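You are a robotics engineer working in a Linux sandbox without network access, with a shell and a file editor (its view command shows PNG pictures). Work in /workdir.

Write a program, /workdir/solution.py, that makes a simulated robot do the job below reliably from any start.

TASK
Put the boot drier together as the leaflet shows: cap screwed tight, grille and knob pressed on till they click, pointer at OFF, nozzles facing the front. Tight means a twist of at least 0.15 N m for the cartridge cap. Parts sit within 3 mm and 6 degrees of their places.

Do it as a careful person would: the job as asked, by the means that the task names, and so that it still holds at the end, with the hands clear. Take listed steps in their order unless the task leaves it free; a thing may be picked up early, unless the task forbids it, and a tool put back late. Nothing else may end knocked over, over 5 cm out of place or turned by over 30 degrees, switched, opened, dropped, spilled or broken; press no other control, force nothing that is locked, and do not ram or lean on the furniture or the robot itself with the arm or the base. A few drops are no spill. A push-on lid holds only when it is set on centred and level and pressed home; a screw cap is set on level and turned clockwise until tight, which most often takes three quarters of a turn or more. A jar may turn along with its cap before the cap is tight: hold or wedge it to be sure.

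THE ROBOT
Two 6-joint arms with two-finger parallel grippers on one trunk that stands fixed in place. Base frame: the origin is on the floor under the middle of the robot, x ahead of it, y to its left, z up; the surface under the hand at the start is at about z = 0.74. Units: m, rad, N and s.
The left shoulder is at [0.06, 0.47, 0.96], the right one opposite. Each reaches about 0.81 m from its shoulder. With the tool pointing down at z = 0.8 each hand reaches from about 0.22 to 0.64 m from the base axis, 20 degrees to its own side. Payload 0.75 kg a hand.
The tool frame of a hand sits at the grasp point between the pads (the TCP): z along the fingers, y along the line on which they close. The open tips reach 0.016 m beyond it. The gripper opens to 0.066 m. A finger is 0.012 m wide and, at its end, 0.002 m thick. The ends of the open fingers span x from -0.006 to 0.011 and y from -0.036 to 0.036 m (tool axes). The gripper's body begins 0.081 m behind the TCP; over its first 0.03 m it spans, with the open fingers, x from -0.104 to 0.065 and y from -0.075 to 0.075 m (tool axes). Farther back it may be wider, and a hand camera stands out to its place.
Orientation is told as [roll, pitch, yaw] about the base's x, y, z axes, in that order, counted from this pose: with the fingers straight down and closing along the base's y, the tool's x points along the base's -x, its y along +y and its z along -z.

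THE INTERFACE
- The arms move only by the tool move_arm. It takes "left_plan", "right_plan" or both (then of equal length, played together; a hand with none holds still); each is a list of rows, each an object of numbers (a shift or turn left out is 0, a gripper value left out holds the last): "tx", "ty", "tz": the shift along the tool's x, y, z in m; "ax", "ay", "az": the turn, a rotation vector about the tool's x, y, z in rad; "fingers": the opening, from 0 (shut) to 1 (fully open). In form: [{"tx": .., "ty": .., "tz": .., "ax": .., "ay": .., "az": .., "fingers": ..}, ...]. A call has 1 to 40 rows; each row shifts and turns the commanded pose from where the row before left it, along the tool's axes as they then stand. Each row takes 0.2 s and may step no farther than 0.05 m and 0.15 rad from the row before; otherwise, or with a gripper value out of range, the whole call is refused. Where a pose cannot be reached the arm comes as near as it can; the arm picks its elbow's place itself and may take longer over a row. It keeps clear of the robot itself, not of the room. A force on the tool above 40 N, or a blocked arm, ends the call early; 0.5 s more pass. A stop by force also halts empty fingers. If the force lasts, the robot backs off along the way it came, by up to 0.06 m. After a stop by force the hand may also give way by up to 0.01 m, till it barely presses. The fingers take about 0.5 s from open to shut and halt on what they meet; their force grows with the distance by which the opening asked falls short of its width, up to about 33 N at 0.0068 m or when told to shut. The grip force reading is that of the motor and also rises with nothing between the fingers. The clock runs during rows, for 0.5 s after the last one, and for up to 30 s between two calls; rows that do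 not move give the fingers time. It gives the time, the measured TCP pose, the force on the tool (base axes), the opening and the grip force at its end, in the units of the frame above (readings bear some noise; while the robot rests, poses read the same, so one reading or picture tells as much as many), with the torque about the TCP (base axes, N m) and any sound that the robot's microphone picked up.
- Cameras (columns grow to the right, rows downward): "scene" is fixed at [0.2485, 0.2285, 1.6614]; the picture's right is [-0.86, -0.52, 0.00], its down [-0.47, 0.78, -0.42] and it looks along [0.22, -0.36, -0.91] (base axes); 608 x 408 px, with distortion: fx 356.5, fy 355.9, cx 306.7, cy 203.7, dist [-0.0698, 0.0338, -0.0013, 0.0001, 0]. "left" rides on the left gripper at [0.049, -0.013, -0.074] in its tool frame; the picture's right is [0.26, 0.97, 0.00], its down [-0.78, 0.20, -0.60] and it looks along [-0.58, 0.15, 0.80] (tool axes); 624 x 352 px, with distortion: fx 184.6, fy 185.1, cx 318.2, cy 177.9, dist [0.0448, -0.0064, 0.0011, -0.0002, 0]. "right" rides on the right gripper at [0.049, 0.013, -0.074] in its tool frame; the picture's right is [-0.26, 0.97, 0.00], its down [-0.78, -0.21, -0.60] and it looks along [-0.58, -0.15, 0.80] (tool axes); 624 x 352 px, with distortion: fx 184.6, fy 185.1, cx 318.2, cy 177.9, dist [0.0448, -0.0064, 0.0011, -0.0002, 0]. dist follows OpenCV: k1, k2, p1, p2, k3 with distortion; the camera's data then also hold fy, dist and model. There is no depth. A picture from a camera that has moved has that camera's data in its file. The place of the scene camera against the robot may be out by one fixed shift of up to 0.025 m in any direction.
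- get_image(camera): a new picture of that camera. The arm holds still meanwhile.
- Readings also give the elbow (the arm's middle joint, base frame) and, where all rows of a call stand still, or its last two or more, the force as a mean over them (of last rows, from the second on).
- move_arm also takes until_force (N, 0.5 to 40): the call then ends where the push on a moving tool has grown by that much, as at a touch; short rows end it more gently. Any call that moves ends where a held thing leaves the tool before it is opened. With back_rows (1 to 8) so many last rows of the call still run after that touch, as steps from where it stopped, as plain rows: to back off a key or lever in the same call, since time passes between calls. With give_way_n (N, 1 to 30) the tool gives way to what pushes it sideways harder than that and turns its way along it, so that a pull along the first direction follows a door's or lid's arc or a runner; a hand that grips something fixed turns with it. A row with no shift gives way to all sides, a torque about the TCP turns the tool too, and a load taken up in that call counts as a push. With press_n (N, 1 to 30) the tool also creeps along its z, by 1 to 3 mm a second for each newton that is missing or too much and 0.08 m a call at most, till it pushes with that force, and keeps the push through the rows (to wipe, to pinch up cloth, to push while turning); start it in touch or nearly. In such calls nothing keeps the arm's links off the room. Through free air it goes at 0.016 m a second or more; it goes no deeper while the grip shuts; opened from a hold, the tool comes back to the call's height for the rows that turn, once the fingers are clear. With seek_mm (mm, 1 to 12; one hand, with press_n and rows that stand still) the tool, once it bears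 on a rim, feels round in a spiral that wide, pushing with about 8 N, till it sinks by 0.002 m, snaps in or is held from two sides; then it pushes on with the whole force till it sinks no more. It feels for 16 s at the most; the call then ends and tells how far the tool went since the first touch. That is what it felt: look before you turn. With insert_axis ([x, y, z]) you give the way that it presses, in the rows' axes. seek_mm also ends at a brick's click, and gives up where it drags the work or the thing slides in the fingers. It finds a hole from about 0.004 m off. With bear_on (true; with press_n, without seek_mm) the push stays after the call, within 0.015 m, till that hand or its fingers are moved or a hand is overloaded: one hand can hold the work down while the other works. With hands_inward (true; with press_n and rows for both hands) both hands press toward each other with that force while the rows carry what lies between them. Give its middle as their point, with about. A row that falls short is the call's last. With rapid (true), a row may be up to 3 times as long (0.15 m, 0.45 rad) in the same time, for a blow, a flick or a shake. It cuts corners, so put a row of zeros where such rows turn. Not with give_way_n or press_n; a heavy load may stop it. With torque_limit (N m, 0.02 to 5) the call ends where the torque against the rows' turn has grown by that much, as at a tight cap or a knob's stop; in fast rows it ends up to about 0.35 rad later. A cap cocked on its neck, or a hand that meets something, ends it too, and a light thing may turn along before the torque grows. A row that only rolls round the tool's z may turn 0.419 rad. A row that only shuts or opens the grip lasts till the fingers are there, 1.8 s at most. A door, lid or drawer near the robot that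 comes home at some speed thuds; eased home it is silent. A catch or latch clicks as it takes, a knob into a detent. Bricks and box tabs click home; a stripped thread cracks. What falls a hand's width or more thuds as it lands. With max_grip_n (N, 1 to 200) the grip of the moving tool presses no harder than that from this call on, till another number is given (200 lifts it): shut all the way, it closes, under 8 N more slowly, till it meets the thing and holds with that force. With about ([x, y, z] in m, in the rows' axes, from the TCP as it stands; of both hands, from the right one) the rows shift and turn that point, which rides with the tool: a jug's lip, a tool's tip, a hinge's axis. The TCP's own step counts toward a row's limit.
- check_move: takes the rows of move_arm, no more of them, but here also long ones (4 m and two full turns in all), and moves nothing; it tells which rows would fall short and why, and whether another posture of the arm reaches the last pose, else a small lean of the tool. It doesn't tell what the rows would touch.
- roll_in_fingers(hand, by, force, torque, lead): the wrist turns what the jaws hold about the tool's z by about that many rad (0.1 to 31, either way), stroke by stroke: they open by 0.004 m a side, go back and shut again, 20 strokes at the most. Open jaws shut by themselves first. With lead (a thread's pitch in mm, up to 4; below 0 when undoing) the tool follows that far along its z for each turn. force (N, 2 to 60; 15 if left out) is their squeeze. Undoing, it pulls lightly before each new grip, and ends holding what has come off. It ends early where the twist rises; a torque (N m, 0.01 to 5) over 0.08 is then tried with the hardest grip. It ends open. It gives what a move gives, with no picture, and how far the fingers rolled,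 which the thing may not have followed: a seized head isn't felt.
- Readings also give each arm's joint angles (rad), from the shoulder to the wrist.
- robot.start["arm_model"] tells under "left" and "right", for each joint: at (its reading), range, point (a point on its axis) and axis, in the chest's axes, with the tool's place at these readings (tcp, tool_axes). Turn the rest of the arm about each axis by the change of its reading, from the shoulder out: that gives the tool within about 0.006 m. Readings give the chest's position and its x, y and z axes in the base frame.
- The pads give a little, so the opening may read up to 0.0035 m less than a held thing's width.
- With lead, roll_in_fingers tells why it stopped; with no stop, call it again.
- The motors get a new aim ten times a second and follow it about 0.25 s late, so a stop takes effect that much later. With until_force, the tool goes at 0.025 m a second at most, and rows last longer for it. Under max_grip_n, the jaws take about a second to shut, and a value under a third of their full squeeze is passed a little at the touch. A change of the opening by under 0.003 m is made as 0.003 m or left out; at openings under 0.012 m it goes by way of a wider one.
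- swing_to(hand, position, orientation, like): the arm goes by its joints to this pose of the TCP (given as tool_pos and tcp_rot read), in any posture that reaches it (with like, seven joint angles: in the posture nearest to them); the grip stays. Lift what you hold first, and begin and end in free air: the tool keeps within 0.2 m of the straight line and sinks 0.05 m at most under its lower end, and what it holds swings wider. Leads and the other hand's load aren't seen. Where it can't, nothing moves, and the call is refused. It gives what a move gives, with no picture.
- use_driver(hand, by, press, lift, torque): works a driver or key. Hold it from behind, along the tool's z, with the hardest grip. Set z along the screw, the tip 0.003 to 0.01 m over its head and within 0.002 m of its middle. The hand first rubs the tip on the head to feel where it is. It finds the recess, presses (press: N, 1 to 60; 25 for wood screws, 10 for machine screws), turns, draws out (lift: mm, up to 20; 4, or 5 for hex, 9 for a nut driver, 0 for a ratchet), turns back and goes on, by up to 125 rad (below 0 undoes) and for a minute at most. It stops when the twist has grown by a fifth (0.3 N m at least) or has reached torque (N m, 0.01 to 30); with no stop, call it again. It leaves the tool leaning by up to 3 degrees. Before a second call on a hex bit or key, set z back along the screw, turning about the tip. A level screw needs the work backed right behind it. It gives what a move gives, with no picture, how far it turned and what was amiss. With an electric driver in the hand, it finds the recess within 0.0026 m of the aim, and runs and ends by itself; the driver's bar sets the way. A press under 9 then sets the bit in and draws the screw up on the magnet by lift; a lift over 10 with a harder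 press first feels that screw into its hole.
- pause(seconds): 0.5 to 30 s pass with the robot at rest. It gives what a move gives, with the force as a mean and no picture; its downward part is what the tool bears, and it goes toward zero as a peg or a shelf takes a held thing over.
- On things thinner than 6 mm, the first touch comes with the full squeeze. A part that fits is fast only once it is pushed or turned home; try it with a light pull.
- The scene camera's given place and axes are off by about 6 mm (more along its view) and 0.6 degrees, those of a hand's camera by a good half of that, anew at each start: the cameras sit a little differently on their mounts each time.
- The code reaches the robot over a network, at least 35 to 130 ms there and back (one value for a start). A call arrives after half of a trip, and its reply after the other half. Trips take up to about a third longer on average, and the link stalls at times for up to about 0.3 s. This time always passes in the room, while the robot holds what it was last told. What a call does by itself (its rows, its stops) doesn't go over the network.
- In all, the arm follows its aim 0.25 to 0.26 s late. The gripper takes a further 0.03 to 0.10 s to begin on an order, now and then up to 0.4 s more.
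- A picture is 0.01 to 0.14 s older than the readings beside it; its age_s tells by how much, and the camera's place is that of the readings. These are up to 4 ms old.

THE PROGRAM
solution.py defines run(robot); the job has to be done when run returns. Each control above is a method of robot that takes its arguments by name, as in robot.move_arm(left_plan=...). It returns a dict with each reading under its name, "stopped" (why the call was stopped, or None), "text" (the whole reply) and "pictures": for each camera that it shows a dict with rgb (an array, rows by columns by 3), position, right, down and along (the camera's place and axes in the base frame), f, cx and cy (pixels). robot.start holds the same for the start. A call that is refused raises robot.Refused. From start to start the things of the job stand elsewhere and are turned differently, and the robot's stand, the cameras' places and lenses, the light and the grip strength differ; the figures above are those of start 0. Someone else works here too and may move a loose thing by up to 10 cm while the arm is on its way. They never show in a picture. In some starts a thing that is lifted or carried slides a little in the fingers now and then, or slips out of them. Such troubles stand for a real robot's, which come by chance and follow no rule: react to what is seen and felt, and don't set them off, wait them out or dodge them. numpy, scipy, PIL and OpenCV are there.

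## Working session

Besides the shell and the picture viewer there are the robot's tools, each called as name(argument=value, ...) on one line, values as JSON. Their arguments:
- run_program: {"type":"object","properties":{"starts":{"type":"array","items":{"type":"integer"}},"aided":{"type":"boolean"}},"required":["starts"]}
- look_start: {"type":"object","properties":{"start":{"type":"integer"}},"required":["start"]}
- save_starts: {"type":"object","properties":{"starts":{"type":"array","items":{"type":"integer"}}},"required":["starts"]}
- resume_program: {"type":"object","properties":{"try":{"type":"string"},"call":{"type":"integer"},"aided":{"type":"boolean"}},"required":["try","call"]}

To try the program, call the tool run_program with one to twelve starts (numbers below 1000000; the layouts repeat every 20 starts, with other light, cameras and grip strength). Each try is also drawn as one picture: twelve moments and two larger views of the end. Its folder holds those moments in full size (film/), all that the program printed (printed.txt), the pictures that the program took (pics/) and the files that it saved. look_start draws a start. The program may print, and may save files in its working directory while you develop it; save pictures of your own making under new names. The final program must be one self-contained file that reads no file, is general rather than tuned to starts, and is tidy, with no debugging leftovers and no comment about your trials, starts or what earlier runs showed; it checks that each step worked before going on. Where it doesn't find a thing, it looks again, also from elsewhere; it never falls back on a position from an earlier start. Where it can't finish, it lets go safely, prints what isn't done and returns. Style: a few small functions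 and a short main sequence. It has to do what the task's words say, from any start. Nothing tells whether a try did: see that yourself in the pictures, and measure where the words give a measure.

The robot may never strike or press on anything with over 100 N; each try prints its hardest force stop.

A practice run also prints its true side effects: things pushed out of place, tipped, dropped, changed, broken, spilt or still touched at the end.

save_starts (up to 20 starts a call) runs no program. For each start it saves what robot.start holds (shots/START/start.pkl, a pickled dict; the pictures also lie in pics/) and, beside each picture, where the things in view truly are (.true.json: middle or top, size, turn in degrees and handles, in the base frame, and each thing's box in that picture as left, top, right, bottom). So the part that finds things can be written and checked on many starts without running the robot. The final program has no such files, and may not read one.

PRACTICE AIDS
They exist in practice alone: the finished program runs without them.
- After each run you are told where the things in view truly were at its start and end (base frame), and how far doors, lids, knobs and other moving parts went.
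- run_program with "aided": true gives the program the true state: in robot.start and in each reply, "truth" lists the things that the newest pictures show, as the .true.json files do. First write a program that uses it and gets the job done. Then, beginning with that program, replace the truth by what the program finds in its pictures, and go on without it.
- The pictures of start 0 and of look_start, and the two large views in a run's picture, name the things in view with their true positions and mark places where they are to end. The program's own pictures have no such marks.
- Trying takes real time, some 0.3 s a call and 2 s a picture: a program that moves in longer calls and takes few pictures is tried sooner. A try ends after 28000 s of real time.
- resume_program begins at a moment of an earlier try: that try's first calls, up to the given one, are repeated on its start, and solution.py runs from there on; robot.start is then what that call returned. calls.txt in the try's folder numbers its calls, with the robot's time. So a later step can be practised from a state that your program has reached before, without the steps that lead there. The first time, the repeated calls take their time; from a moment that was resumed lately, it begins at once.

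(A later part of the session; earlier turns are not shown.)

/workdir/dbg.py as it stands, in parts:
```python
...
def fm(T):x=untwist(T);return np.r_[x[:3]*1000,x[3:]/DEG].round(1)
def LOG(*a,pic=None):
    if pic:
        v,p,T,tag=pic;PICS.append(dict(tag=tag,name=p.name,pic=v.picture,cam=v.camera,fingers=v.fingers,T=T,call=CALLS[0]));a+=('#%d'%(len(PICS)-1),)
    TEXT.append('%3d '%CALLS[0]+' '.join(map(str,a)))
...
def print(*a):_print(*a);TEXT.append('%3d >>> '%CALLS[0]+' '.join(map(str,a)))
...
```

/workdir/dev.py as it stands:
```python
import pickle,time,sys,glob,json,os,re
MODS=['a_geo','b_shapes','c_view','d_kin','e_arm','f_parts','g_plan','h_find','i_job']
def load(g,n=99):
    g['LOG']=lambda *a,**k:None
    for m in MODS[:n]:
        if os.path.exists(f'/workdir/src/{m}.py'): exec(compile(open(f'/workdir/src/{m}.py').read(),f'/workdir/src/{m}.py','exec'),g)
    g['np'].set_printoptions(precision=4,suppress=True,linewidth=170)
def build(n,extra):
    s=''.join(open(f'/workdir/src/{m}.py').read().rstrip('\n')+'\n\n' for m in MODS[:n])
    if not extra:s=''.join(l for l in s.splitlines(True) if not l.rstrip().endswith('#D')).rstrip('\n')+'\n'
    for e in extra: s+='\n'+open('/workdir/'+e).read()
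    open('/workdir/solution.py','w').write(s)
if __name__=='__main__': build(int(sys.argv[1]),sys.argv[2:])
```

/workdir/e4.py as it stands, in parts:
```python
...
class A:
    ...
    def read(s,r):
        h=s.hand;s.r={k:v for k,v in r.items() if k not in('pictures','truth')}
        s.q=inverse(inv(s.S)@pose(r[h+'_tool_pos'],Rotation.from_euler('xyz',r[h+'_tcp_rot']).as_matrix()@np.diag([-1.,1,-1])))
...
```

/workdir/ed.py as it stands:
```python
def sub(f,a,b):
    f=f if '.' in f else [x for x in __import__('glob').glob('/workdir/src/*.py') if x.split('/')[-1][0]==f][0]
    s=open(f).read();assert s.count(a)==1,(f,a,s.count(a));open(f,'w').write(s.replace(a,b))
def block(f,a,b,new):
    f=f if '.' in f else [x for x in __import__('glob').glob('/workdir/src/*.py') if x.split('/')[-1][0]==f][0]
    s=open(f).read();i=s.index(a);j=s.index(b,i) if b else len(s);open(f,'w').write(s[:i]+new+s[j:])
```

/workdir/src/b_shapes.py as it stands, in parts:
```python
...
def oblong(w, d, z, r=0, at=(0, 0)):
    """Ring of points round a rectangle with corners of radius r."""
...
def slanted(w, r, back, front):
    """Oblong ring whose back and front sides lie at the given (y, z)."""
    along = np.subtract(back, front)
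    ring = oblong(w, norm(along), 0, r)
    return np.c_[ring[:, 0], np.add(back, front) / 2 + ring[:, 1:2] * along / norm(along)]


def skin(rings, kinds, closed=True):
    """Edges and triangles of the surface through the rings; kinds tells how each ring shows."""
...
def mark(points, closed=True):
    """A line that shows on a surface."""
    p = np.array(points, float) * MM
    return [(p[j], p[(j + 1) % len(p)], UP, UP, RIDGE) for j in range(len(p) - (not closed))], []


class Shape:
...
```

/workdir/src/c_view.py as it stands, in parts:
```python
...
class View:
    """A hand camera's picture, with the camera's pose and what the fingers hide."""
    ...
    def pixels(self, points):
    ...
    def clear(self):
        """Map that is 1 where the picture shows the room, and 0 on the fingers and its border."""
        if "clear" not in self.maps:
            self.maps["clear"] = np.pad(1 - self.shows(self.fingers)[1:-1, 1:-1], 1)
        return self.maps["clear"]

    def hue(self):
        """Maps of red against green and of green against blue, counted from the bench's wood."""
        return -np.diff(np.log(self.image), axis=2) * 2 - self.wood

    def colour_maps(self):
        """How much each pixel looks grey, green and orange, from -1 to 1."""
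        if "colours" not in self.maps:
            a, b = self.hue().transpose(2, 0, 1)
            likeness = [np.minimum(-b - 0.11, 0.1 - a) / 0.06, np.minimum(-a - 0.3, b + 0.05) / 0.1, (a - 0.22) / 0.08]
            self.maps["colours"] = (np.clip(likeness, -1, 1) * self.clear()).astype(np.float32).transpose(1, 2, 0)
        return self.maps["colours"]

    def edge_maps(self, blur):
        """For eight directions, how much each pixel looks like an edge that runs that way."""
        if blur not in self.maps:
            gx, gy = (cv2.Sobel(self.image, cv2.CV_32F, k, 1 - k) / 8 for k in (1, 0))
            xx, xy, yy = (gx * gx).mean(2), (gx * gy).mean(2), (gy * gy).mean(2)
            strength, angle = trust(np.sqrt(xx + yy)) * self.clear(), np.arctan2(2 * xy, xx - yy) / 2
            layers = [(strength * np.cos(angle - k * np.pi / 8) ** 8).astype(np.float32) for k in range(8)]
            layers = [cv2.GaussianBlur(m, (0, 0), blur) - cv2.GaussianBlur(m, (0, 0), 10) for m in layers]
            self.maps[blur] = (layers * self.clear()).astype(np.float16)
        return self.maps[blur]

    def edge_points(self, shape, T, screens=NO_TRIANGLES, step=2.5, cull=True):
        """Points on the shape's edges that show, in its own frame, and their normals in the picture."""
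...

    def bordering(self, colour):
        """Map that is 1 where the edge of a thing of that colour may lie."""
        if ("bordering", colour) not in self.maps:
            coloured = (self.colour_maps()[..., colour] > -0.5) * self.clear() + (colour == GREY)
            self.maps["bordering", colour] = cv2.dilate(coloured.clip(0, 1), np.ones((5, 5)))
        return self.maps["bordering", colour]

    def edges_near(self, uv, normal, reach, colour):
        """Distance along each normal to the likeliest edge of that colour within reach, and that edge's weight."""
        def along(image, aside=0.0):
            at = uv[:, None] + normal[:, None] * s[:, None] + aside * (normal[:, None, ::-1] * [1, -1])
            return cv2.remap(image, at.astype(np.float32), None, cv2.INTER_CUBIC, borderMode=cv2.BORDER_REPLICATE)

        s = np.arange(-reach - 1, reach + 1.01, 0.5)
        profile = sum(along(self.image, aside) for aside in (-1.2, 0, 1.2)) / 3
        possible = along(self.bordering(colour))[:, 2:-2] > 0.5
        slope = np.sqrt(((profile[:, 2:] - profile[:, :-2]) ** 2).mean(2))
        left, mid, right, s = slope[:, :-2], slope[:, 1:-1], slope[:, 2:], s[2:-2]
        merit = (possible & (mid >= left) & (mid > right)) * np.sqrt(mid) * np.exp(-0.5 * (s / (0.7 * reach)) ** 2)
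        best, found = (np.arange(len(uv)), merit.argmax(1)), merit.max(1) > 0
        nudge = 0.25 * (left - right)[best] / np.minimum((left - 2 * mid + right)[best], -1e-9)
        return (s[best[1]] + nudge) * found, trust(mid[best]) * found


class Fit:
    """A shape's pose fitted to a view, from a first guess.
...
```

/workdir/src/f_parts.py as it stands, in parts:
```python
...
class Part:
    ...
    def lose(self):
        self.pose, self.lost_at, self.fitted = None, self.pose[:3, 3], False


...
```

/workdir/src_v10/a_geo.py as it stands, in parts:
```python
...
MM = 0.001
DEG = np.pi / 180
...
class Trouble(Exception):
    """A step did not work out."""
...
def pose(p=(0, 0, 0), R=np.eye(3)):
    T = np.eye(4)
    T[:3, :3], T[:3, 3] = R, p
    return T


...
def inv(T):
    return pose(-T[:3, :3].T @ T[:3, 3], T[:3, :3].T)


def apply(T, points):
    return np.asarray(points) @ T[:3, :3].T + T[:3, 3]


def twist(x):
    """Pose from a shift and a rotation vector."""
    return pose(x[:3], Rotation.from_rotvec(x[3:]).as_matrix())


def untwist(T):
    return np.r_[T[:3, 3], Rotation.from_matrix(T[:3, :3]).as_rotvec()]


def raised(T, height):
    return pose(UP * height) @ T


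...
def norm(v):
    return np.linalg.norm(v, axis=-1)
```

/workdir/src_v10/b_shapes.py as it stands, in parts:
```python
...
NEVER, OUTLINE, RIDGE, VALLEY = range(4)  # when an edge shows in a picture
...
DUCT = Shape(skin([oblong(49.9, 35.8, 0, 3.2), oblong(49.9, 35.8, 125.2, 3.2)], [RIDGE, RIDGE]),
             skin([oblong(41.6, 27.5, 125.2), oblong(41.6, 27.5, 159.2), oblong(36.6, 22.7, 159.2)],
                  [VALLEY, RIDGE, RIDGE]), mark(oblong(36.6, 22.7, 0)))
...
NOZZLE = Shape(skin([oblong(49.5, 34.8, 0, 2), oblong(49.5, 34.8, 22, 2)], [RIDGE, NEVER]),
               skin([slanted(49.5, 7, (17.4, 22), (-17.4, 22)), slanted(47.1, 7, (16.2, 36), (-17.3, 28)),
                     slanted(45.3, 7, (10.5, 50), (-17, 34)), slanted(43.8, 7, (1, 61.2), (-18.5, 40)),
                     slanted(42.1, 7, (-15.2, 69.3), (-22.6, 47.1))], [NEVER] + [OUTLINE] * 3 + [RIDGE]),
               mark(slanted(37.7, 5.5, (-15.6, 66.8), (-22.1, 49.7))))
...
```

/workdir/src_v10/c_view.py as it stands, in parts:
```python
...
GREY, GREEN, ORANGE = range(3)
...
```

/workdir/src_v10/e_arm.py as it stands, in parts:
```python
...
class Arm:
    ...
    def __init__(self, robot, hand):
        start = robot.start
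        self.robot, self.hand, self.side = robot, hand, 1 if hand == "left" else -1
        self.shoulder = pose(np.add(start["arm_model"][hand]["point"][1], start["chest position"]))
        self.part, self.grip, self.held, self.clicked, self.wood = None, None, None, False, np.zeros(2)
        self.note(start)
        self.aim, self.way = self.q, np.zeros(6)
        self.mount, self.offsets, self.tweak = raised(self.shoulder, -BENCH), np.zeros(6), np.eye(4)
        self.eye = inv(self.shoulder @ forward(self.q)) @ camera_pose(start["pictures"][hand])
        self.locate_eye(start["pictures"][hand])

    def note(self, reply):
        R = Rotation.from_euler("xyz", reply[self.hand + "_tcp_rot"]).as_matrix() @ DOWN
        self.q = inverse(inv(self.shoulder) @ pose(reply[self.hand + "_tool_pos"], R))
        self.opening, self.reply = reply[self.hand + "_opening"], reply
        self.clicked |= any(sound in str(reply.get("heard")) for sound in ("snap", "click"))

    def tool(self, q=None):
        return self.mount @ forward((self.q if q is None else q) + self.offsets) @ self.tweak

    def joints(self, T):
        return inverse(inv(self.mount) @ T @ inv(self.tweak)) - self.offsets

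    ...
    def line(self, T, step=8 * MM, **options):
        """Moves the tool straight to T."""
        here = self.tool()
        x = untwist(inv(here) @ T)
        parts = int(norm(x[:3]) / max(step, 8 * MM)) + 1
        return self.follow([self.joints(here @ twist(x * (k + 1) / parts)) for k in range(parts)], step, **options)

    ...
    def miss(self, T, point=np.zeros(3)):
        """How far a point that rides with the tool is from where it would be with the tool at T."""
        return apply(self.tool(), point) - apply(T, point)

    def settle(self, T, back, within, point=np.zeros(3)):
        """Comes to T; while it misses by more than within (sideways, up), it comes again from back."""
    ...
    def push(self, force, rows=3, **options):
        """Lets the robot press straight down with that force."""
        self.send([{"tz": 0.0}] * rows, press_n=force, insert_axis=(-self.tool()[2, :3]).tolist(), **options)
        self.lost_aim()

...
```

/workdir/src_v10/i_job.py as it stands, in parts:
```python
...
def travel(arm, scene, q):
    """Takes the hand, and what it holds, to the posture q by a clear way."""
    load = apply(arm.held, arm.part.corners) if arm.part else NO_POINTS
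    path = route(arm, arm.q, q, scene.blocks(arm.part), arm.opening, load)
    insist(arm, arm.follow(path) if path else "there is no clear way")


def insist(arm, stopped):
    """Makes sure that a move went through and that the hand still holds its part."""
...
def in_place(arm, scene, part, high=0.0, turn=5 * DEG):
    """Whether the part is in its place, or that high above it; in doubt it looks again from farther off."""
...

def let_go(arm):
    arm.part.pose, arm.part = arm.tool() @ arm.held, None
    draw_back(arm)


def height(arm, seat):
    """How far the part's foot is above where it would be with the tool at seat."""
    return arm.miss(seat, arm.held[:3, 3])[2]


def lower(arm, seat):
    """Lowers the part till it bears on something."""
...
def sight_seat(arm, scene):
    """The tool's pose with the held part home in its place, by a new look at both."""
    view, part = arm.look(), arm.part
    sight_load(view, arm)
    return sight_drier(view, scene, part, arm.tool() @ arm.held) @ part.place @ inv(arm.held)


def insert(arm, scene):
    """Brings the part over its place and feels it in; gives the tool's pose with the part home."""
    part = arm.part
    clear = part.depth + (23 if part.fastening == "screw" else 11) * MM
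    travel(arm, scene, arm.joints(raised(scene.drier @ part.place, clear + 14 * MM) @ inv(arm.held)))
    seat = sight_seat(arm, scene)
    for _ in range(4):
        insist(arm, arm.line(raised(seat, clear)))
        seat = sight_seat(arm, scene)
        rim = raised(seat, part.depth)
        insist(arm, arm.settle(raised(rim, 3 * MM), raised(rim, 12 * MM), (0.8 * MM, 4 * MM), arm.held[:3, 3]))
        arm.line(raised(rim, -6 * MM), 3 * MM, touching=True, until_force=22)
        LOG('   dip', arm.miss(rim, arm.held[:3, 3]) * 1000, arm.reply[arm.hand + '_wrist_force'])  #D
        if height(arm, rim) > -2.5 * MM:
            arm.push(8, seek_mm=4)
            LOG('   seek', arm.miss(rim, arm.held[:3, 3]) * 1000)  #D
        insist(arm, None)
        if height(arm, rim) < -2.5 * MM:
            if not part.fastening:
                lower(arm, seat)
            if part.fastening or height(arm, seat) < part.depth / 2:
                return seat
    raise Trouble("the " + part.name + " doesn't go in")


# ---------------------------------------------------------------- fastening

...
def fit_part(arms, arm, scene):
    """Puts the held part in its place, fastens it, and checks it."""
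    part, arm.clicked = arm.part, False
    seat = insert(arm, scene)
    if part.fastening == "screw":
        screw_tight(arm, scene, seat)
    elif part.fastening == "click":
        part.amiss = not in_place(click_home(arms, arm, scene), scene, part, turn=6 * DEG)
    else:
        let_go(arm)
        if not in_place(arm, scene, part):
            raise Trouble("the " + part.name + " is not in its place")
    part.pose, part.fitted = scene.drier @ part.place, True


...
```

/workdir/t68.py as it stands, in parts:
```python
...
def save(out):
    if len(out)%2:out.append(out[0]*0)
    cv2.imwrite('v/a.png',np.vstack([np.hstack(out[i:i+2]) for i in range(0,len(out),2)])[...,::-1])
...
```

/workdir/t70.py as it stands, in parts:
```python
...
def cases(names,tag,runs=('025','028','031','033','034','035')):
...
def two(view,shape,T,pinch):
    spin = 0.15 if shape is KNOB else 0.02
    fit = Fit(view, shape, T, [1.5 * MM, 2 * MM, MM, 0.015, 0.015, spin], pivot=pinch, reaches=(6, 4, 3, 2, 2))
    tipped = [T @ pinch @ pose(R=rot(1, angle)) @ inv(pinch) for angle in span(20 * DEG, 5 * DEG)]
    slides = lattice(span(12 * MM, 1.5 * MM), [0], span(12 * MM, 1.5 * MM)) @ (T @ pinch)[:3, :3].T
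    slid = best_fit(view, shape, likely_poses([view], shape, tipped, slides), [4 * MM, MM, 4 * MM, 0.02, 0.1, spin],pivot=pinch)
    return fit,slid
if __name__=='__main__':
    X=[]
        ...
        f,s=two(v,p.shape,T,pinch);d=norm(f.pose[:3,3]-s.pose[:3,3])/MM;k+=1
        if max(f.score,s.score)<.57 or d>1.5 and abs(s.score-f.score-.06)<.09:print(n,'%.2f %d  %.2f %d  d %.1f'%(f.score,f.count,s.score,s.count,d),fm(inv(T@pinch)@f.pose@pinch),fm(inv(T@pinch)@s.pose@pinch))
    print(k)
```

View /workdir/v/a.png

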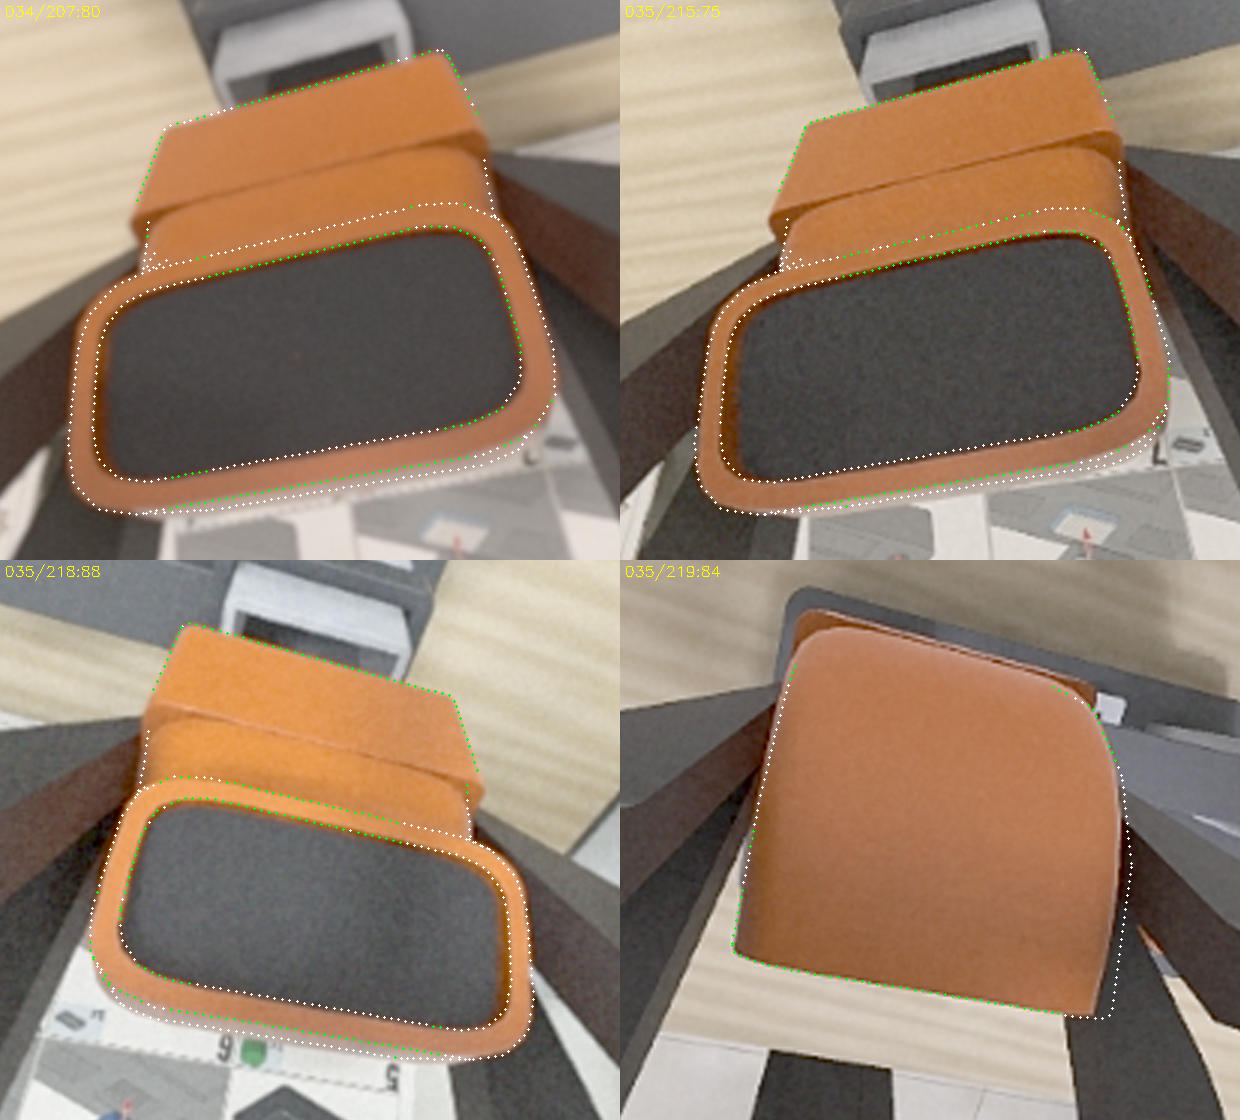

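```bash
cd /workdir && python3 - <<'EOF'
from ed import *
block('c','    def colour_maps(self):','    def edge_maps','''    def likeness(self):
        """How much each pixel looks grey, green and orange, from -1 to 1."""
        a, b = self.hue().transpose(2, 0, 1)
        scores = [np.minimum(-b - 0.11, 0.1 - a) / 0.06, np.minimum(-a - 0.3, b + 0.05) / 0.1, (a - 0.22) / 0.08]
        return np.clip(scores, -1, 1).astype(np.float32)

    def colour_maps(self):
        """The colours of the room alone, without the fingers."""
        if "colours" not in self.maps:
            self.maps["colours"] = (self.likeness() * self.clear()).transpose(1, 2, 0)
        return self.maps["colours"]

    def bordering(self, colour):
        """Map that is 1 where the edge of a thing of that colour may lie."""
        if ("border", colour) not in self.maps:
            coloured = (self.likeness()[colour] > -0.5) | (colour == GREY)
            self.maps["border", colour] = cv2.dilate(coloured.astype(np.uint8), np.ones((5, 5), np.uint8))
        return self.maps["border", colour]

''')
s=open('src/c_view.py').read();i=s.rindex('    def bordering(self, colour):');j=s.index('    def edges_near');open('src/c_view.py','w').write(s[:i]+s[j:])
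sub('c','[:, 2:-2] > 0.5','[:, 2:-2] > 0')
EOF
cat > t72.py <<'EOF'
from t70 import *
import random
random.seed(1)
C=[]
for n,v,p,T,pinch,l,nxt in cases(['shoe nozzle'],'held',('028','031','034','035')):
    if 'SLID' in l or n.startswith('035/215:7'):continue
    f,s=two(v,p.shape,T,pinch)
    if norm(f.pose[:3,3]-s.pose[:3,3])<1*MM:
        back=apply(inv(f.pose),v.camera[:3,3])[1]>0
        C.append(('back' if back else 'front',n,v.picture,v.camera,v.fingers,v.wood,f.pose,pinch))
for tag in('sight','after'):
    for n,v,p,T,pinch,l,nxt in cases(['shoe nozzle'],tag,('034','035')):
        if float(l.split()[2])>.62 and T[2,2]>.99:C.append((tag,n,v.picture,v.camera,v.fingers,v.wood,T,np.eye(4)))
D=[]
for k,m in(('back',14),('front',14),('sight',24),('after',8)):
    X=[c for c in C if c[0]==k];print(k,len(X));D+=random.sample(X,min(m,len(X)))
pickle.dump(D,open('noz.pkl','wb'))
EOF
python3 t72.py
cat > t73.py <<'EOF'
from dev import *
load(globals(),9)
D=[(k,View(pic,cam,fi,w),T,pinch) for k,n,pic,cam,fi,w,T,pinch in pickle.load(open('noz.pkl','rb'))]
P0=np.array([[49.5,34.8,22,2,0,0],[49.5,7,17.4,22,-17.4,22],[47.1,7,16.2,36,-17.3,28],[45.3,7,10.5,50,-17,34],[43.8,7,1,61.2,-18.5,40],[42.1,7,-15.2,69.3,-22.6,47.1],[37.7,5.5,-15.6,66.8,-22.1,49.7]])
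def make(P,top=NEVER):
    w,d,h,r=P[0,:4];R=[slanted(p[0],p[1],p[2:4],p[4:6]) for p in P[1:]]
    return Shape(skin([oblong(w,d,0,r),oblong(w,d,h,r)],[RIDGE,top]),skin(R[:-1],[NEVER]+[OUTLINE]*(len(R)-3)+[RIDGE]),mark(R[-1]),colour=ORANGE)
SL={'back':[1.5*MM,2*MM,MM,.015,.015,.02],'front':[1.5*MM,2*MM,MM,.015,.015,.02],'sight':[.01,.01,MM,.005,.005,.2],'after':[MM]*3+[.015,.015,.1]}
def poses(S,Ts):return [Fit(v,S,T0,SL[k],pivot=pi,reaches=(3,2,2),expected=T).pose for (k,v,T,pi),T0 in zip(D,Ts)]
def cost(S,Ts,each=False):
    out=[]
    for (k,v,T,pi),T0 in zip(D,Ts):
        pts,nm=v.edge_points(S,T0,step=4);d,w=v.edges_near(v.pixels(apply(T0,pts)),nm,3,ORANGE)
        out.append((w*(np.exp(-.5*(d/.6)**2)+np.exp(-.5*(d/1.6)**2))/2).mean())
    return np.array(out) if each else np.mean(out)
def report(S,Ts):
    s=np.array([Fit(v,S,T0,SL[k],pivot=pi,reaches=(3,2,2),expected=T).score for (k,v,T,pi),T0 in zip(D,Ts)]);K=np.array([d[0] for d in D])
    print({k:round(s[K==k].mean(),3) for k in SL},flush=True)
if __name__=='__main__':
    P=P0.copy();Ts=[d[2] for d in D];t0=time.time()
    report(make(P),Ts);report(make(P,RIDGE),Ts)
    for it,st in enumerate((.6,.5,.4,.4,.3,.3,.2,.2)):
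        Ts=poses(make(P),Ts);best=cost(make(P),Ts)
        for i in range(len(P)):
            for j in range(6):
                if i==0 and j in(0,4,5) or i==1 and j in(3,5):continue
                for sg in(1,-1):
                    ok=False
                    for _ in range(4):
                        Q=P.copy();Q[i,j]+=sg*st*(2 if j==1 and i else 1)
                        if Q[0,3]<.3:break
                        c=cost(make(Q),Ts)
                        if c>best+2e-4:P,best,ok=Q,c,True
                        else:break
                    if ok:break
        print(it,round(best,4),int(time.time()-t0),end=' ');report(make(P),Ts);np.save('nozP.npy',P)
        if time.time()-t0>470:break
    print(P.round(1));report(make(P,RIDGE),Ts)
EOF
timeout 560 python3 t73.py
```

```text
back 32
front 85
sight 194
after 37
{'back': np.float64(0.757), 'front': np.float64(0.646), 'sight': np.float64(0.777), 'after': np.float64(0.813)}
{'back': np.float64(0.648), 'front': np.float64(0.588), 'sight': np.float64(0.711), 'after': np.float64(0.764)}
0 0.8281 8 {'back': np.float64(0.76), 'front': np.float64(0.649), 'sight': np.float64(0.778), 'after': np.float64(0.811)}
1 0.8267 16 {'back': np.float64(0.757), 'front': np.float64(0.65), 'sight': np.float64(0.777), 'after': np.float64(0.811)}
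2 0.8301 23 {'back': np.float64(0.768), 'front': np.float64(0.704), 'sight': np.float64(0.778), 'after': np.float64(0.798)}
3 0.8352 30 {'back': np.float64(0.767), 'front': np.float64(0.706), 'sight': np.float64(0.778), 'after': np.float64(0.801)}
4 0.8348 37 {'back': np.float64(0.767), 'front': np.float64(0.707), 'sight': np.float64(0.777), 'after': np.float64(0.801)}
5 0.8351 45 {'back': np.float64(0.768), 'front': np.float64(0.706), 'sight': np.float64(0.778), 'after': np.float64(0.802)}
6 0.8356 52 {'back': np.float64(0.766), 'front': np.float64(0.705), 'sight': np.float64(0.777), 'after': np.float64(0.802)}
7 0.8353 60 {'back': np.float64(0.766), 'front': np.float64(0.705), 'sight': np.float64(0.779), 'after': np.float64(0.804)}
[[ 49.5  34.8  23.1   2.4   0.    0. ]
 [ 49.7   8.2  17.4  22.  -16.8  22. ]
 [ 47.1   7.   16.2  35.5 -17.3  27.9]
 [ 45.3   7.   10.5  50.  -17.6  34.7]
 [ 43.8   7.    1.   61.2 -18.1  40.6]
 [ 42.1   7.  -15.2  69.3 -22.6  47.1]
 [ 37.7   5.5 -15.6  67.2 -22.1  49.7]]
{'back': np.float64(0.655), 'front': np.float64(0.637), 'sight': np.float64(0.721), 'after': np.float64(0.762)}
```

```bash
cd /workdir && python3 - <<'EOF'
from ed import *
block('b','NOZZLE = Shape(','SLOPE =','''NOZZLE = Shape(skin([oblong(49.5, 34.8, 0, 2.3), oblong(49.5, 34.8, 22.5, 2.3)], [RIDGE, NEVER]),
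               skin([slanted(49.5, 8, (17.4, 22), (-16.8, 22)), slanted(47.1, 7, (16.2, 35.5), (-17.3, 28)),
                     slanted(45.3, 7, (10.5, 50), (-17.6, 34.7)), slanted(43.8, 7, (1, 61.2), (-18.1, 40.6)),
                     slanted(42.1, 7, (-15.2, 69.3), (-22.6, 47.1))], [NEVER] + [OUTLINE] * 3 + [RIDGE]),
               mark(slanted(37.7, 5.5, (-15.6, 67.2), (-22.1, 49.7))), colour=ORANGE)
''')
EOF
cat > t74.py <<'EOF'
from t70 import *
k=0;B=[];m=0
for n,v,p,T,pinch,l,nxt in cases(['shoe nozzle'],'held'):
    f,s=two(v,p.shape,T,pinch);d=norm(f.pose[:3,3]-s.pose[:3,3])/MM;k+=1;B.append(max(f.score,s.score))
    if max(f.score,s.score)<.5 or d>2 and abs(s.score-f.score-.06)<.06:
        m+=1
        if m<22:print(n,'%.2f %d  %.2f %d  d %.1f'%(f.score,f.count,s.score,s.count,d),fm(inv(T@pinch)@s.pose@pinch)[[0,2,4]],'back' if apply(inv(f.pose),v.camera[:3,3])[1]>0 else 'front',re.sub(' +',' ',' '.join(x[4:26] for x in nxt)))
print(k,m,np.percentile(B,[0,2,10,50])*100)
EOF
python3 t74.py
```

```text
031/168:84 0.63 221  0.75 233  d 3.3 [-2.7  0.9  2.6] back  dip [-0.7 0.3 -6.9
035/218:100 0.64 178  0.69 171  d 2.9 [3.4 0.8 2.6] back 
222 2 [58.  59.4 63.9 71.7]
```

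```bash
cd /workdir && cat > e38.py <<'EOF'
from ed import *
sub('e','''        self.part, self.grip, self.held, self.clicked, self.wood = None, None, None, False, np.zeros(2)
''','''        self.part, self.grip, self.held, self.wood = None, None, None, np.zeros(2)
        self.clicked, self.thud = False, False
''')
sub('e','''for sound in ("snap", "click"))
''','''for sound in ("snap", "click"))
        self.thud |= "thud" in str(reply.get("heard"))
''')
block('i','def insert(arm, scene):','# ---------------------------------------------------------------- fastening','''def found_way_in(arm, scene, rim):
    """Lowers the part past the rim of its place, feeling round for the way; tells whether it got in."""
    arm.line(raised(rim, -6 * MM), 3 * MM, touching=True, until_force=22)
    LOG('   dip', arm.miss(rim, arm.held[:3, 3]) * 1000, arm.reply[arm.hand + '_wrist_force'])  #D
    caught = height(arm, rim) > -2.5 * MM
    if caught:
        arm.push(8, seek_mm=4)
        LOG('   seek', arm.miss(rim, arm.held[:3, 3]) * 1000)  #D
    insist(arm, None)
    if caught and height(arm, rim) < -2.5 * MM:  # it may only have tipped on the rim
        off = untwist(inv(sight_seat(arm, scene) @ arm.held) @ arm.tool() @ arm.held)
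        LOG('   seen in', fm(twist(off)))  #D
        return norm(off[:2]) < 4.5 * MM and norm(off[3:5]) < 10 * DEG
    return height(arm, rim) < -2.5 * MM


def insert(arm, scene):
    """Brings the part over its place and feels it in; gives the tool's pose with the part home."""
    part = arm.part
    clear = part.depth + (23 if part.fastening == "screw" else 11) * MM
    travel(arm, scene, arm.joints(raised(scene.drier @ part.place, clear + 14 * MM) @ inv(arm.held)))
    seat = sight_seat(arm, scene)
    for _ in range(4):
        insist(arm, arm.line(raised(seat, clear)))
        seat = sight_seat(arm, scene)
        seat = BIAS(arm, seat)  #D
        rim = raised(seat, part.depth)
        insist(arm, arm.settle(raised(rim, 3 * MM), raised(rim, 12 * MM), (0.8 * MM, 4 * MM), arm.held[:3, 3]))
        if found_way_in(arm, scene, rim):
            if not part.fastening:
                lower(arm, seat)
            if part.fastening or height(arm, seat) < part.depth / 2:
                return seat
    raise Trouble("the " + part.name + " doesn't go in")


''')
sub('i','''    part, arm.clicked = arm.part, False
    seat = insert(arm, scene)
''','''    part, arm.clicked, arm.thud = arm.part, False, False
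    seat = insert(arm, scene)
''')
sub('i','''        let_go(arm)
        if not in_place(arm, scene, part):
''','''        let_go(arm)
        if arm.thud:
            part.lose()
        if arm.thud or not in_place(arm, scene, part):
''')
EOF
python3 e38.py; echo "def BIAS(arm,seat):return seat" >> dbg.py
cat > sab2.py <<'EOF'
_rng=np.random.default_rng(int(time.time()*1000)%100000);_seen={}
def BIAS(arm,seat):
    k=id(arm.part);_seen[k]=_seen.get(k,0)+1
    if arm.part.shape not in(NOZZLE,DUCT) or _seen[k]>1:return seat
    d=np.array([_rng.normal()*1.5,_rng.choice([-1,1])*_rng.uniform(4,7),0])*MM
    LOG('   BIAS',d*1000);return pose(d)@seat
EOF
python3 dev.py 9 dbg.py sab2.py; python3 -c "import solution"
```

```text
(no output)
```

run_program(starts=[215,220,223,231])

```text
start 215: the program ran to its end; ended at 928 s after 443 calls; force stops 0; side effects: none; picture: runs/036_start215/film.png
truly, at the start (base frame, m): boot drier base middle [0.454, -0.07, 0.775], turned -87.0 degrees; pleated air filter middle [0.319, 0.089, 0.75], turned -76.0 degrees; scent cartridge middle [0.575, 0.159, 0.765], turned 96.0 degrees; drip catcher middle [0.518, -0.37, 0.749], turned 0.0 degrees; air duct middle [0.39, 0.196, 0.819], turned 173.0 degrees; shoe nozzle middle [0.495, 0.126, 0.774], turned -88.0 degrees; air duct middle [0.586, -0.191, 0.819], turned -107.0 degrees; shoe nozzle middle [0.538, -0.276, 0.774], turned -42.0 degrees; duct brace middle [0.321, -0.099, 0.747], turned -91.0 degrees; filter grille middle [0.418, 0.12, 0.747], turned -90.0 degrees; cartridge cap middle [0.489, 0.19, 0.753], turned -85.0 degrees; timer knob middle [0.311, -0.305, 0.75], turned -158.0 degrees; green lace strap middle [0.345, 0.287, 0.757],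 turned -90.0 degrees; white lace strap middle [0.385, 0.287, 0.757], turned -90.0 degrees; red lace strap middle [0.425, 0.287, 0.757], turned -90.0 degrees; suede brush middle [0.418, -0.465, 0.749], turned -90.0 degrees
truly, at the end (base frame, m): boot drier base middle [0.454, -0.069, 0.775], turned -86.0 degrees; pleated air filter middle [0.494, -0.066, 0.799], turned -86.0 degrees; drip catcher middle [0.414, -0.071, 0.802], turned 94.0 degrees; air duct middle [0.488, 0.013, 0.853], turned -87.0 degrees; shoe nozzle middle [0.485, 0.014, 0.947], turned -87.0 degrees; air duct middle [0.499, -0.146, 0.853], turned -86.0 degrees; shoe nozzle middle [0.497, -0.146, 0.947], turned -86.0 degrees; duct brace middle [0.494, -0.066, 0.906], turned 94.0 degrees; filter grille middle [0.494, -0.066, 0.808], turned -86.0 degrees; cartridge cap middle [0.407, 0.025, 0.814], turned -96.0 degrees; timer knob middle [0.416, -0.169, 0.811], turned -85.0 degrees; tongue of the washed left trainer middle [0.462, 0.402, 0.828], turned to -0.0 degrees (shut 0.0, open 50.0); red polish tin middle [0.335, -0.465, 0.748], turned -90.0 degrees; green lace strap middle [0.345, 0.287, 0.757], turned -90.0 degrees; white lace strap middle [0.385, 0.287, 0.757], turned -90.0 degrees; suede brush middle [0.418, -0.465, 0.749], turned -90.0 degrees
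truly, parts that move: tongue of the washed left trainer turns from 0 (shut) to 50 (open) degrees: -0 at the start, -0 to -0 on the way, -0 at the end; brown box left back ear turns from 90 (shut) to 0 (open) degrees: 0 at the start, 0 to 0 on the way, 0 at the end; brown box left front ear turns from 90 (shut) to 0 (open) degrees: -0 at the start, -0 to -0 on the way, -0 at the end
Trying again: the shoe nozzle is no longer where it was
calls 440 real 819 s cpu 124 MB 310
The boot drier is put together.

start 220: the program ran to its end; ended at 1009 s after 496 calls; force stops 0; side effects: none; picture: runs/036_start220/film.png
truly, at the start (base frame, m): boot drier base middle [0.446, -0.02, 0.775], turned -89.0 degrees; pleated air filter middle [0.321, 0.188, 0.75], turned -82.0 degrees; scent cartridge middle [0.594, 0.187, 0.765], turned -43.0 degrees; drip catcher middle [0.43, -0.224, 0.749], turned -165.0 degrees; air duct middle [0.399, 0.251, 0.819], turned -130.0 degrees; shoe nozzle middle [0.507, 0.172, 0.774], turned -148.0 degrees; air duct middle [0.556, -0.335, 0.819], turned -178.0 degrees; shoe nozzle middle [0.519, -0.211, 0.774], turned -92.0 degrees; duct brace middle [0.587, -0.104, 0.747], turned -94.0 degrees; filter grille middle [0.418, 0.17, 0.747], turned -90.0 degrees; cartridge cap middle [0.577, 0.133, 0.753], turned -90.0 degrees; timer knob middle [0.338, -0.263, 0.75], turned -142.0 degrees; red polish tin middle [0.335, -0.415, 0.748], turned -90.0 degrees; suede brush middle [0.418, -0.415, 0.749], turned -90.0 degrees; spare laces middle [0.495, -0.415, 0.748], turned -90.0 degrees; green lace strap middle [0.345, 0.337, 0.757], turned -90.0 degrees
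truly, at the end (base frame, m): boot drier base middle [0.446, -0.02, 0.775], turned -89.0 degrees; pleated air filter middle [0.486, -0.019, 0.799], turned 91.0 degrees; drip catcher middle [0.407, -0.02, 0.802], turned -89.0 degrees; air duct middle [0.485, 0.061, 0.853], turned 91.0 degrees; shoe nozzle middle [0.482, 0.061, 0.947], turned -89.0 degrees; air duct middle [0.487, -0.099, 0.853], turned 91.0 degrees; shoe nozzle middle [0.484, -0.099, 0.947], turned -89.0 degrees; duct brace middle [0.486, -0.019, 0.906], turned -89.0 degrees; filter grille middle [0.486, -0.019, 0.808], turned 91.0 degrees; cartridge cap middle [0.404, 0.077, 0.814], turned 62.0 degrees; timer knob middle [0.403, -0.117, 0.811], turned -89.0 degrees; tongue of the washed left trainer middle [0.462, 0.452, 0.828], turned to -0.0 degrees (shut 0.0, open 50.0); green lace strap middle [0.345, 0.337, 0.757], turned -90.0 degrees; red polish tin middle [0.335, -0.415, 0.748], turned -90.0 degrees; white lace strap middle [0.385, 0.337, 0.757], turned -90.0 degrees; red lace strap middle [0.425, 0.337, 0.757], turned -90.0 degrees
truly, parts that move: tongue of the washed left trainer turns from 0 (shut) to 50 (open) degrees: -0 at the start, -0 to -0 on the way, -0 at the end; brown box left front ear turns from 90 (shut) to 0 (open) degrees: -0 at the start, -0 to -0 on the way, -0 at the end; brown box left back ear turns from 90 (shut) to 0 (open) degrees: 0 at the start, 0 to 0 on the way, 0 at the end
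calls 495 real 906 s cpu 113 MB 307
The boot drier is put together.

start 223: the program ran to its end; ended at 971 s after 507 calls; force stops 0; side effects: none; picture: runs/036_start223/film.png
truly, at the start (base frame, m): boot drier base middle [0.428, 0.002, 0.775], turned -90.0 degrees; pleated air filter middle [0.259, 0.229, 0.75], turned -76.0 degrees; scent cartridge middle [0.257, 0.311, 0.765], turned 112.0 degrees; drip catcher middle [0.367, -0.223, 0.749], turned -84.0 degrees; air duct middle [0.561, 0.059, 0.819], turned 94.0 degrees; shoe nozzle middle [0.513, 0.197, 0.774], turned -104.0 degrees; air duct middle [0.553, -0.045, 0.819], turned 15.0 degrees; shoe nozzle middle [0.448, -0.201, 0.774], turned 70.0 degrees; duct brace middle [0.293, 0.028, 0.747], turned -96.0 degrees; filter grille middle [0.357, 0.196, 0.747], turned -103.0 degrees; cartridge cap middle [0.393, 0.279, 0.753], turned -100.0 degrees; timer knob middle [0.267, -0.201, 0.75], turned -153.0 degrees; red lace strap middle [0.375, 0.387, 0.757], turned -90.0 degrees; blue lace strap middle [0.415, 0.387, 0.757], turned -90.0 degrees; white lace strap middle [0.335, 0.387, 0.757], turned -90.0 degrees; yellow lace strap middle [0.455, 0.387, 0.757], turned -90.0 degrees
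truly, at the end (base frame, m): boot drier base middle [0.427, 0.003, 0.775], turned -90.0 degrees; pleated air filter middle [0.468, 0.003, 0.799], turned 90.0 degrees; drip catcher middle [0.388, 0.004, 0.802], turned -90.0 degrees; air duct middle [0.468, 0.083, 0.853], turned 89.0 degrees; shoe nozzle middle [0.466, 0.083, 0.947], turned -91.0 degrees; air duct middle [0.467, -0.076, 0.853], turned 90.0 degrees; shoe nozzle middle [0.464, -0.077, 0.947], turned -90.0 degrees; duct brace middle [0.467, 0.003, 0.906], turned -90.0 degrees; filter grille middle [0.467, 0.003, 0.808], turned 90.0 degrees; cartridge cap middle [0.388, 0.1, 0.814], turned -114.0 degrees; timer knob middle [0.383, -0.094, 0.811], turned -91.0 degrees; tongue of the washed left trainer middle [0.411, 0.502, 0.828], turned to -0.0 degrees (shut 0.0, open 50.0); green lace strap middle [0.295, 0.387, 0.757], turned -90.0 degrees; white lace strap middle [0.335, 0.387, 0.757], turned -90.0 degrees; red polish tin middle [0.285, -0.365, 0.748], turned -90.0 degrees; red lace strap middle [0.375, 0.387, 0.757], turned -90.0 degrees
truly, parts that move: tongue of the washed left trainer turns from 0 (shut) to 50 (open) degrees: -0 at the start, -0 to -0 on the way, -0 at the end; brown box left side turns from 90 (shut) to 0 (open) degrees: 0 at the start, 0 to 0 on the way, 0 at the end; brown box left back ear turns from 90 (shut) to 0 (open) degrees: 0 at the start, 0 to 0 on the way, 0 at the end; brown box left front ear turns from 90 (shut) to 0 (open) degrees: -0 at the start, -0 to -0 on the way, -0 at the end
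Trying again: the knob doesn't sit right for pressing
Trying again: the knob doesn't sit right for pressing
Trying again: the knob doesn't sit right for pressing
calls 504 real 851 s cpu 111 MB 310
The boot drier is put together.

start 231: the program ran to its end; ended at 973 s after 466 calls; force stops 0; side effects: none; picture: runs/036_start231/film.png
truly, at the start (base frame, m): boot drier base middle [0.411, 0.06, 0.775], turned -92.0 degrees; pleated air filter middle [0.288, 0.311, 0.75], turned -77.0 degrees; scent cartridge middle [0.533, 0.193, 0.765], turned 15.0 degrees; drip catcher middle [0.387, -0.172, 0.749], turned -83.0 degrees; air duct middle [0.565, 0.35, 0.819], turned 17.0 degrees; shoe nozzle middle [0.542, 0.254, 0.774], turned -25.0 degrees; air duct middle [0.546, 0.089, 0.819], turned -31.0 degrees; shoe nozzle middle [0.492, -0.15, 0.774], turned -82.0 degrees; duct brace middle [0.271, 0.061, 0.747], turned -86.0 degrees; filter grille middle [0.375, 0.301, 0.747], turned 78.0 degrees; cartridge cap middle [0.467, 0.282, 0.753], turned -101.0 degrees; timer knob middle [0.258, -0.094, 0.75], turned -124.0 degrees; suede brush middle [0.368, -0.315, 0.749], turned -90.0 degrees; red polish tin middle [0.285, -0.315, 0.748], turned -90.0 degrees; leaflet middle [0.681, 0.01, 0.88], turned -89.0 degrees; spare laces middle [0.445, -0.315, 0.748], turned -90.0 degrees
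truly, at the end (base frame, m): boot drier base middle [0.411, 0.06, 0.775], turned -92.0 degrees; pleated air filter middle [0.452, 0.059, 0.799], turned -92.0 degrees; drip catcher middle [0.372, 0.061, 0.802], turned 89.0 degrees; air duct middle [0.454, 0.138, 0.853], turned -92.0 degrees; shoe nozzle middle [0.451, 0.138, 0.947], turned -92.0 degrees; air duct middle [0.449, -0.021, 0.853], turned 88.0 degrees; shoe nozzle middle [0.447, -0.021, 0.947], turned -92.0 degrees; duct brace middle [0.451, 0.058, 0.906], turned 88.0 degrees; filter grille middle [0.451, 0.059, 0.808], turned 88.0 degrees; cartridge cap middle [0.374, 0.158, 0.814], turned -126.0 degrees; timer knob middle [0.365, -0.036, 0.811], turned -91.0 degrees; tongue of the washed left trainer middle [0.412, 0.552, 0.828], turned to -0.0 degrees (shut 0.0, open 50.0); green lace strap middle [0.295, 0.437, 0.757], turned -90.0 degrees; white lace strap middle [0.335, 0.437, 0.757], turned -90.0 degrees; red lace strap middle [0.375, 0.437, 0.757], turned -90.0 degrees; brown box left front ear middle [0.31, -0.417, 0.741], turned to -0.0 degrees (shut 90.0, open 0.0)
truly, parts that move: tongue of the washed left trainer turns from 0 (shut) to 50 (open) degrees: -0 at the start, -0 to -0 on the way, -0 at the end; brown box left front ear turns from 90 (shut) to 0 (open) degrees: -0 at the start, -0 to -0 on the way, -0 at the end; brown box inner wall turns from 90 (shut) to 0 (open) degrees: 0 at the start, 0 to 0 on the way, 0 at the end; brown box wall top turns from 90 (shut) to 0 (open) degrees: -0 at the start, -0 to -0 on the way, -0 at the end
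Trying again: the grille is no longer where it was
Trying again: the knob doesn't sit right for pressing
Trying again: the air duct is not in the fingers
calls 463 real 884 s cpu 195 MB 309
The boot drier is put together.
```

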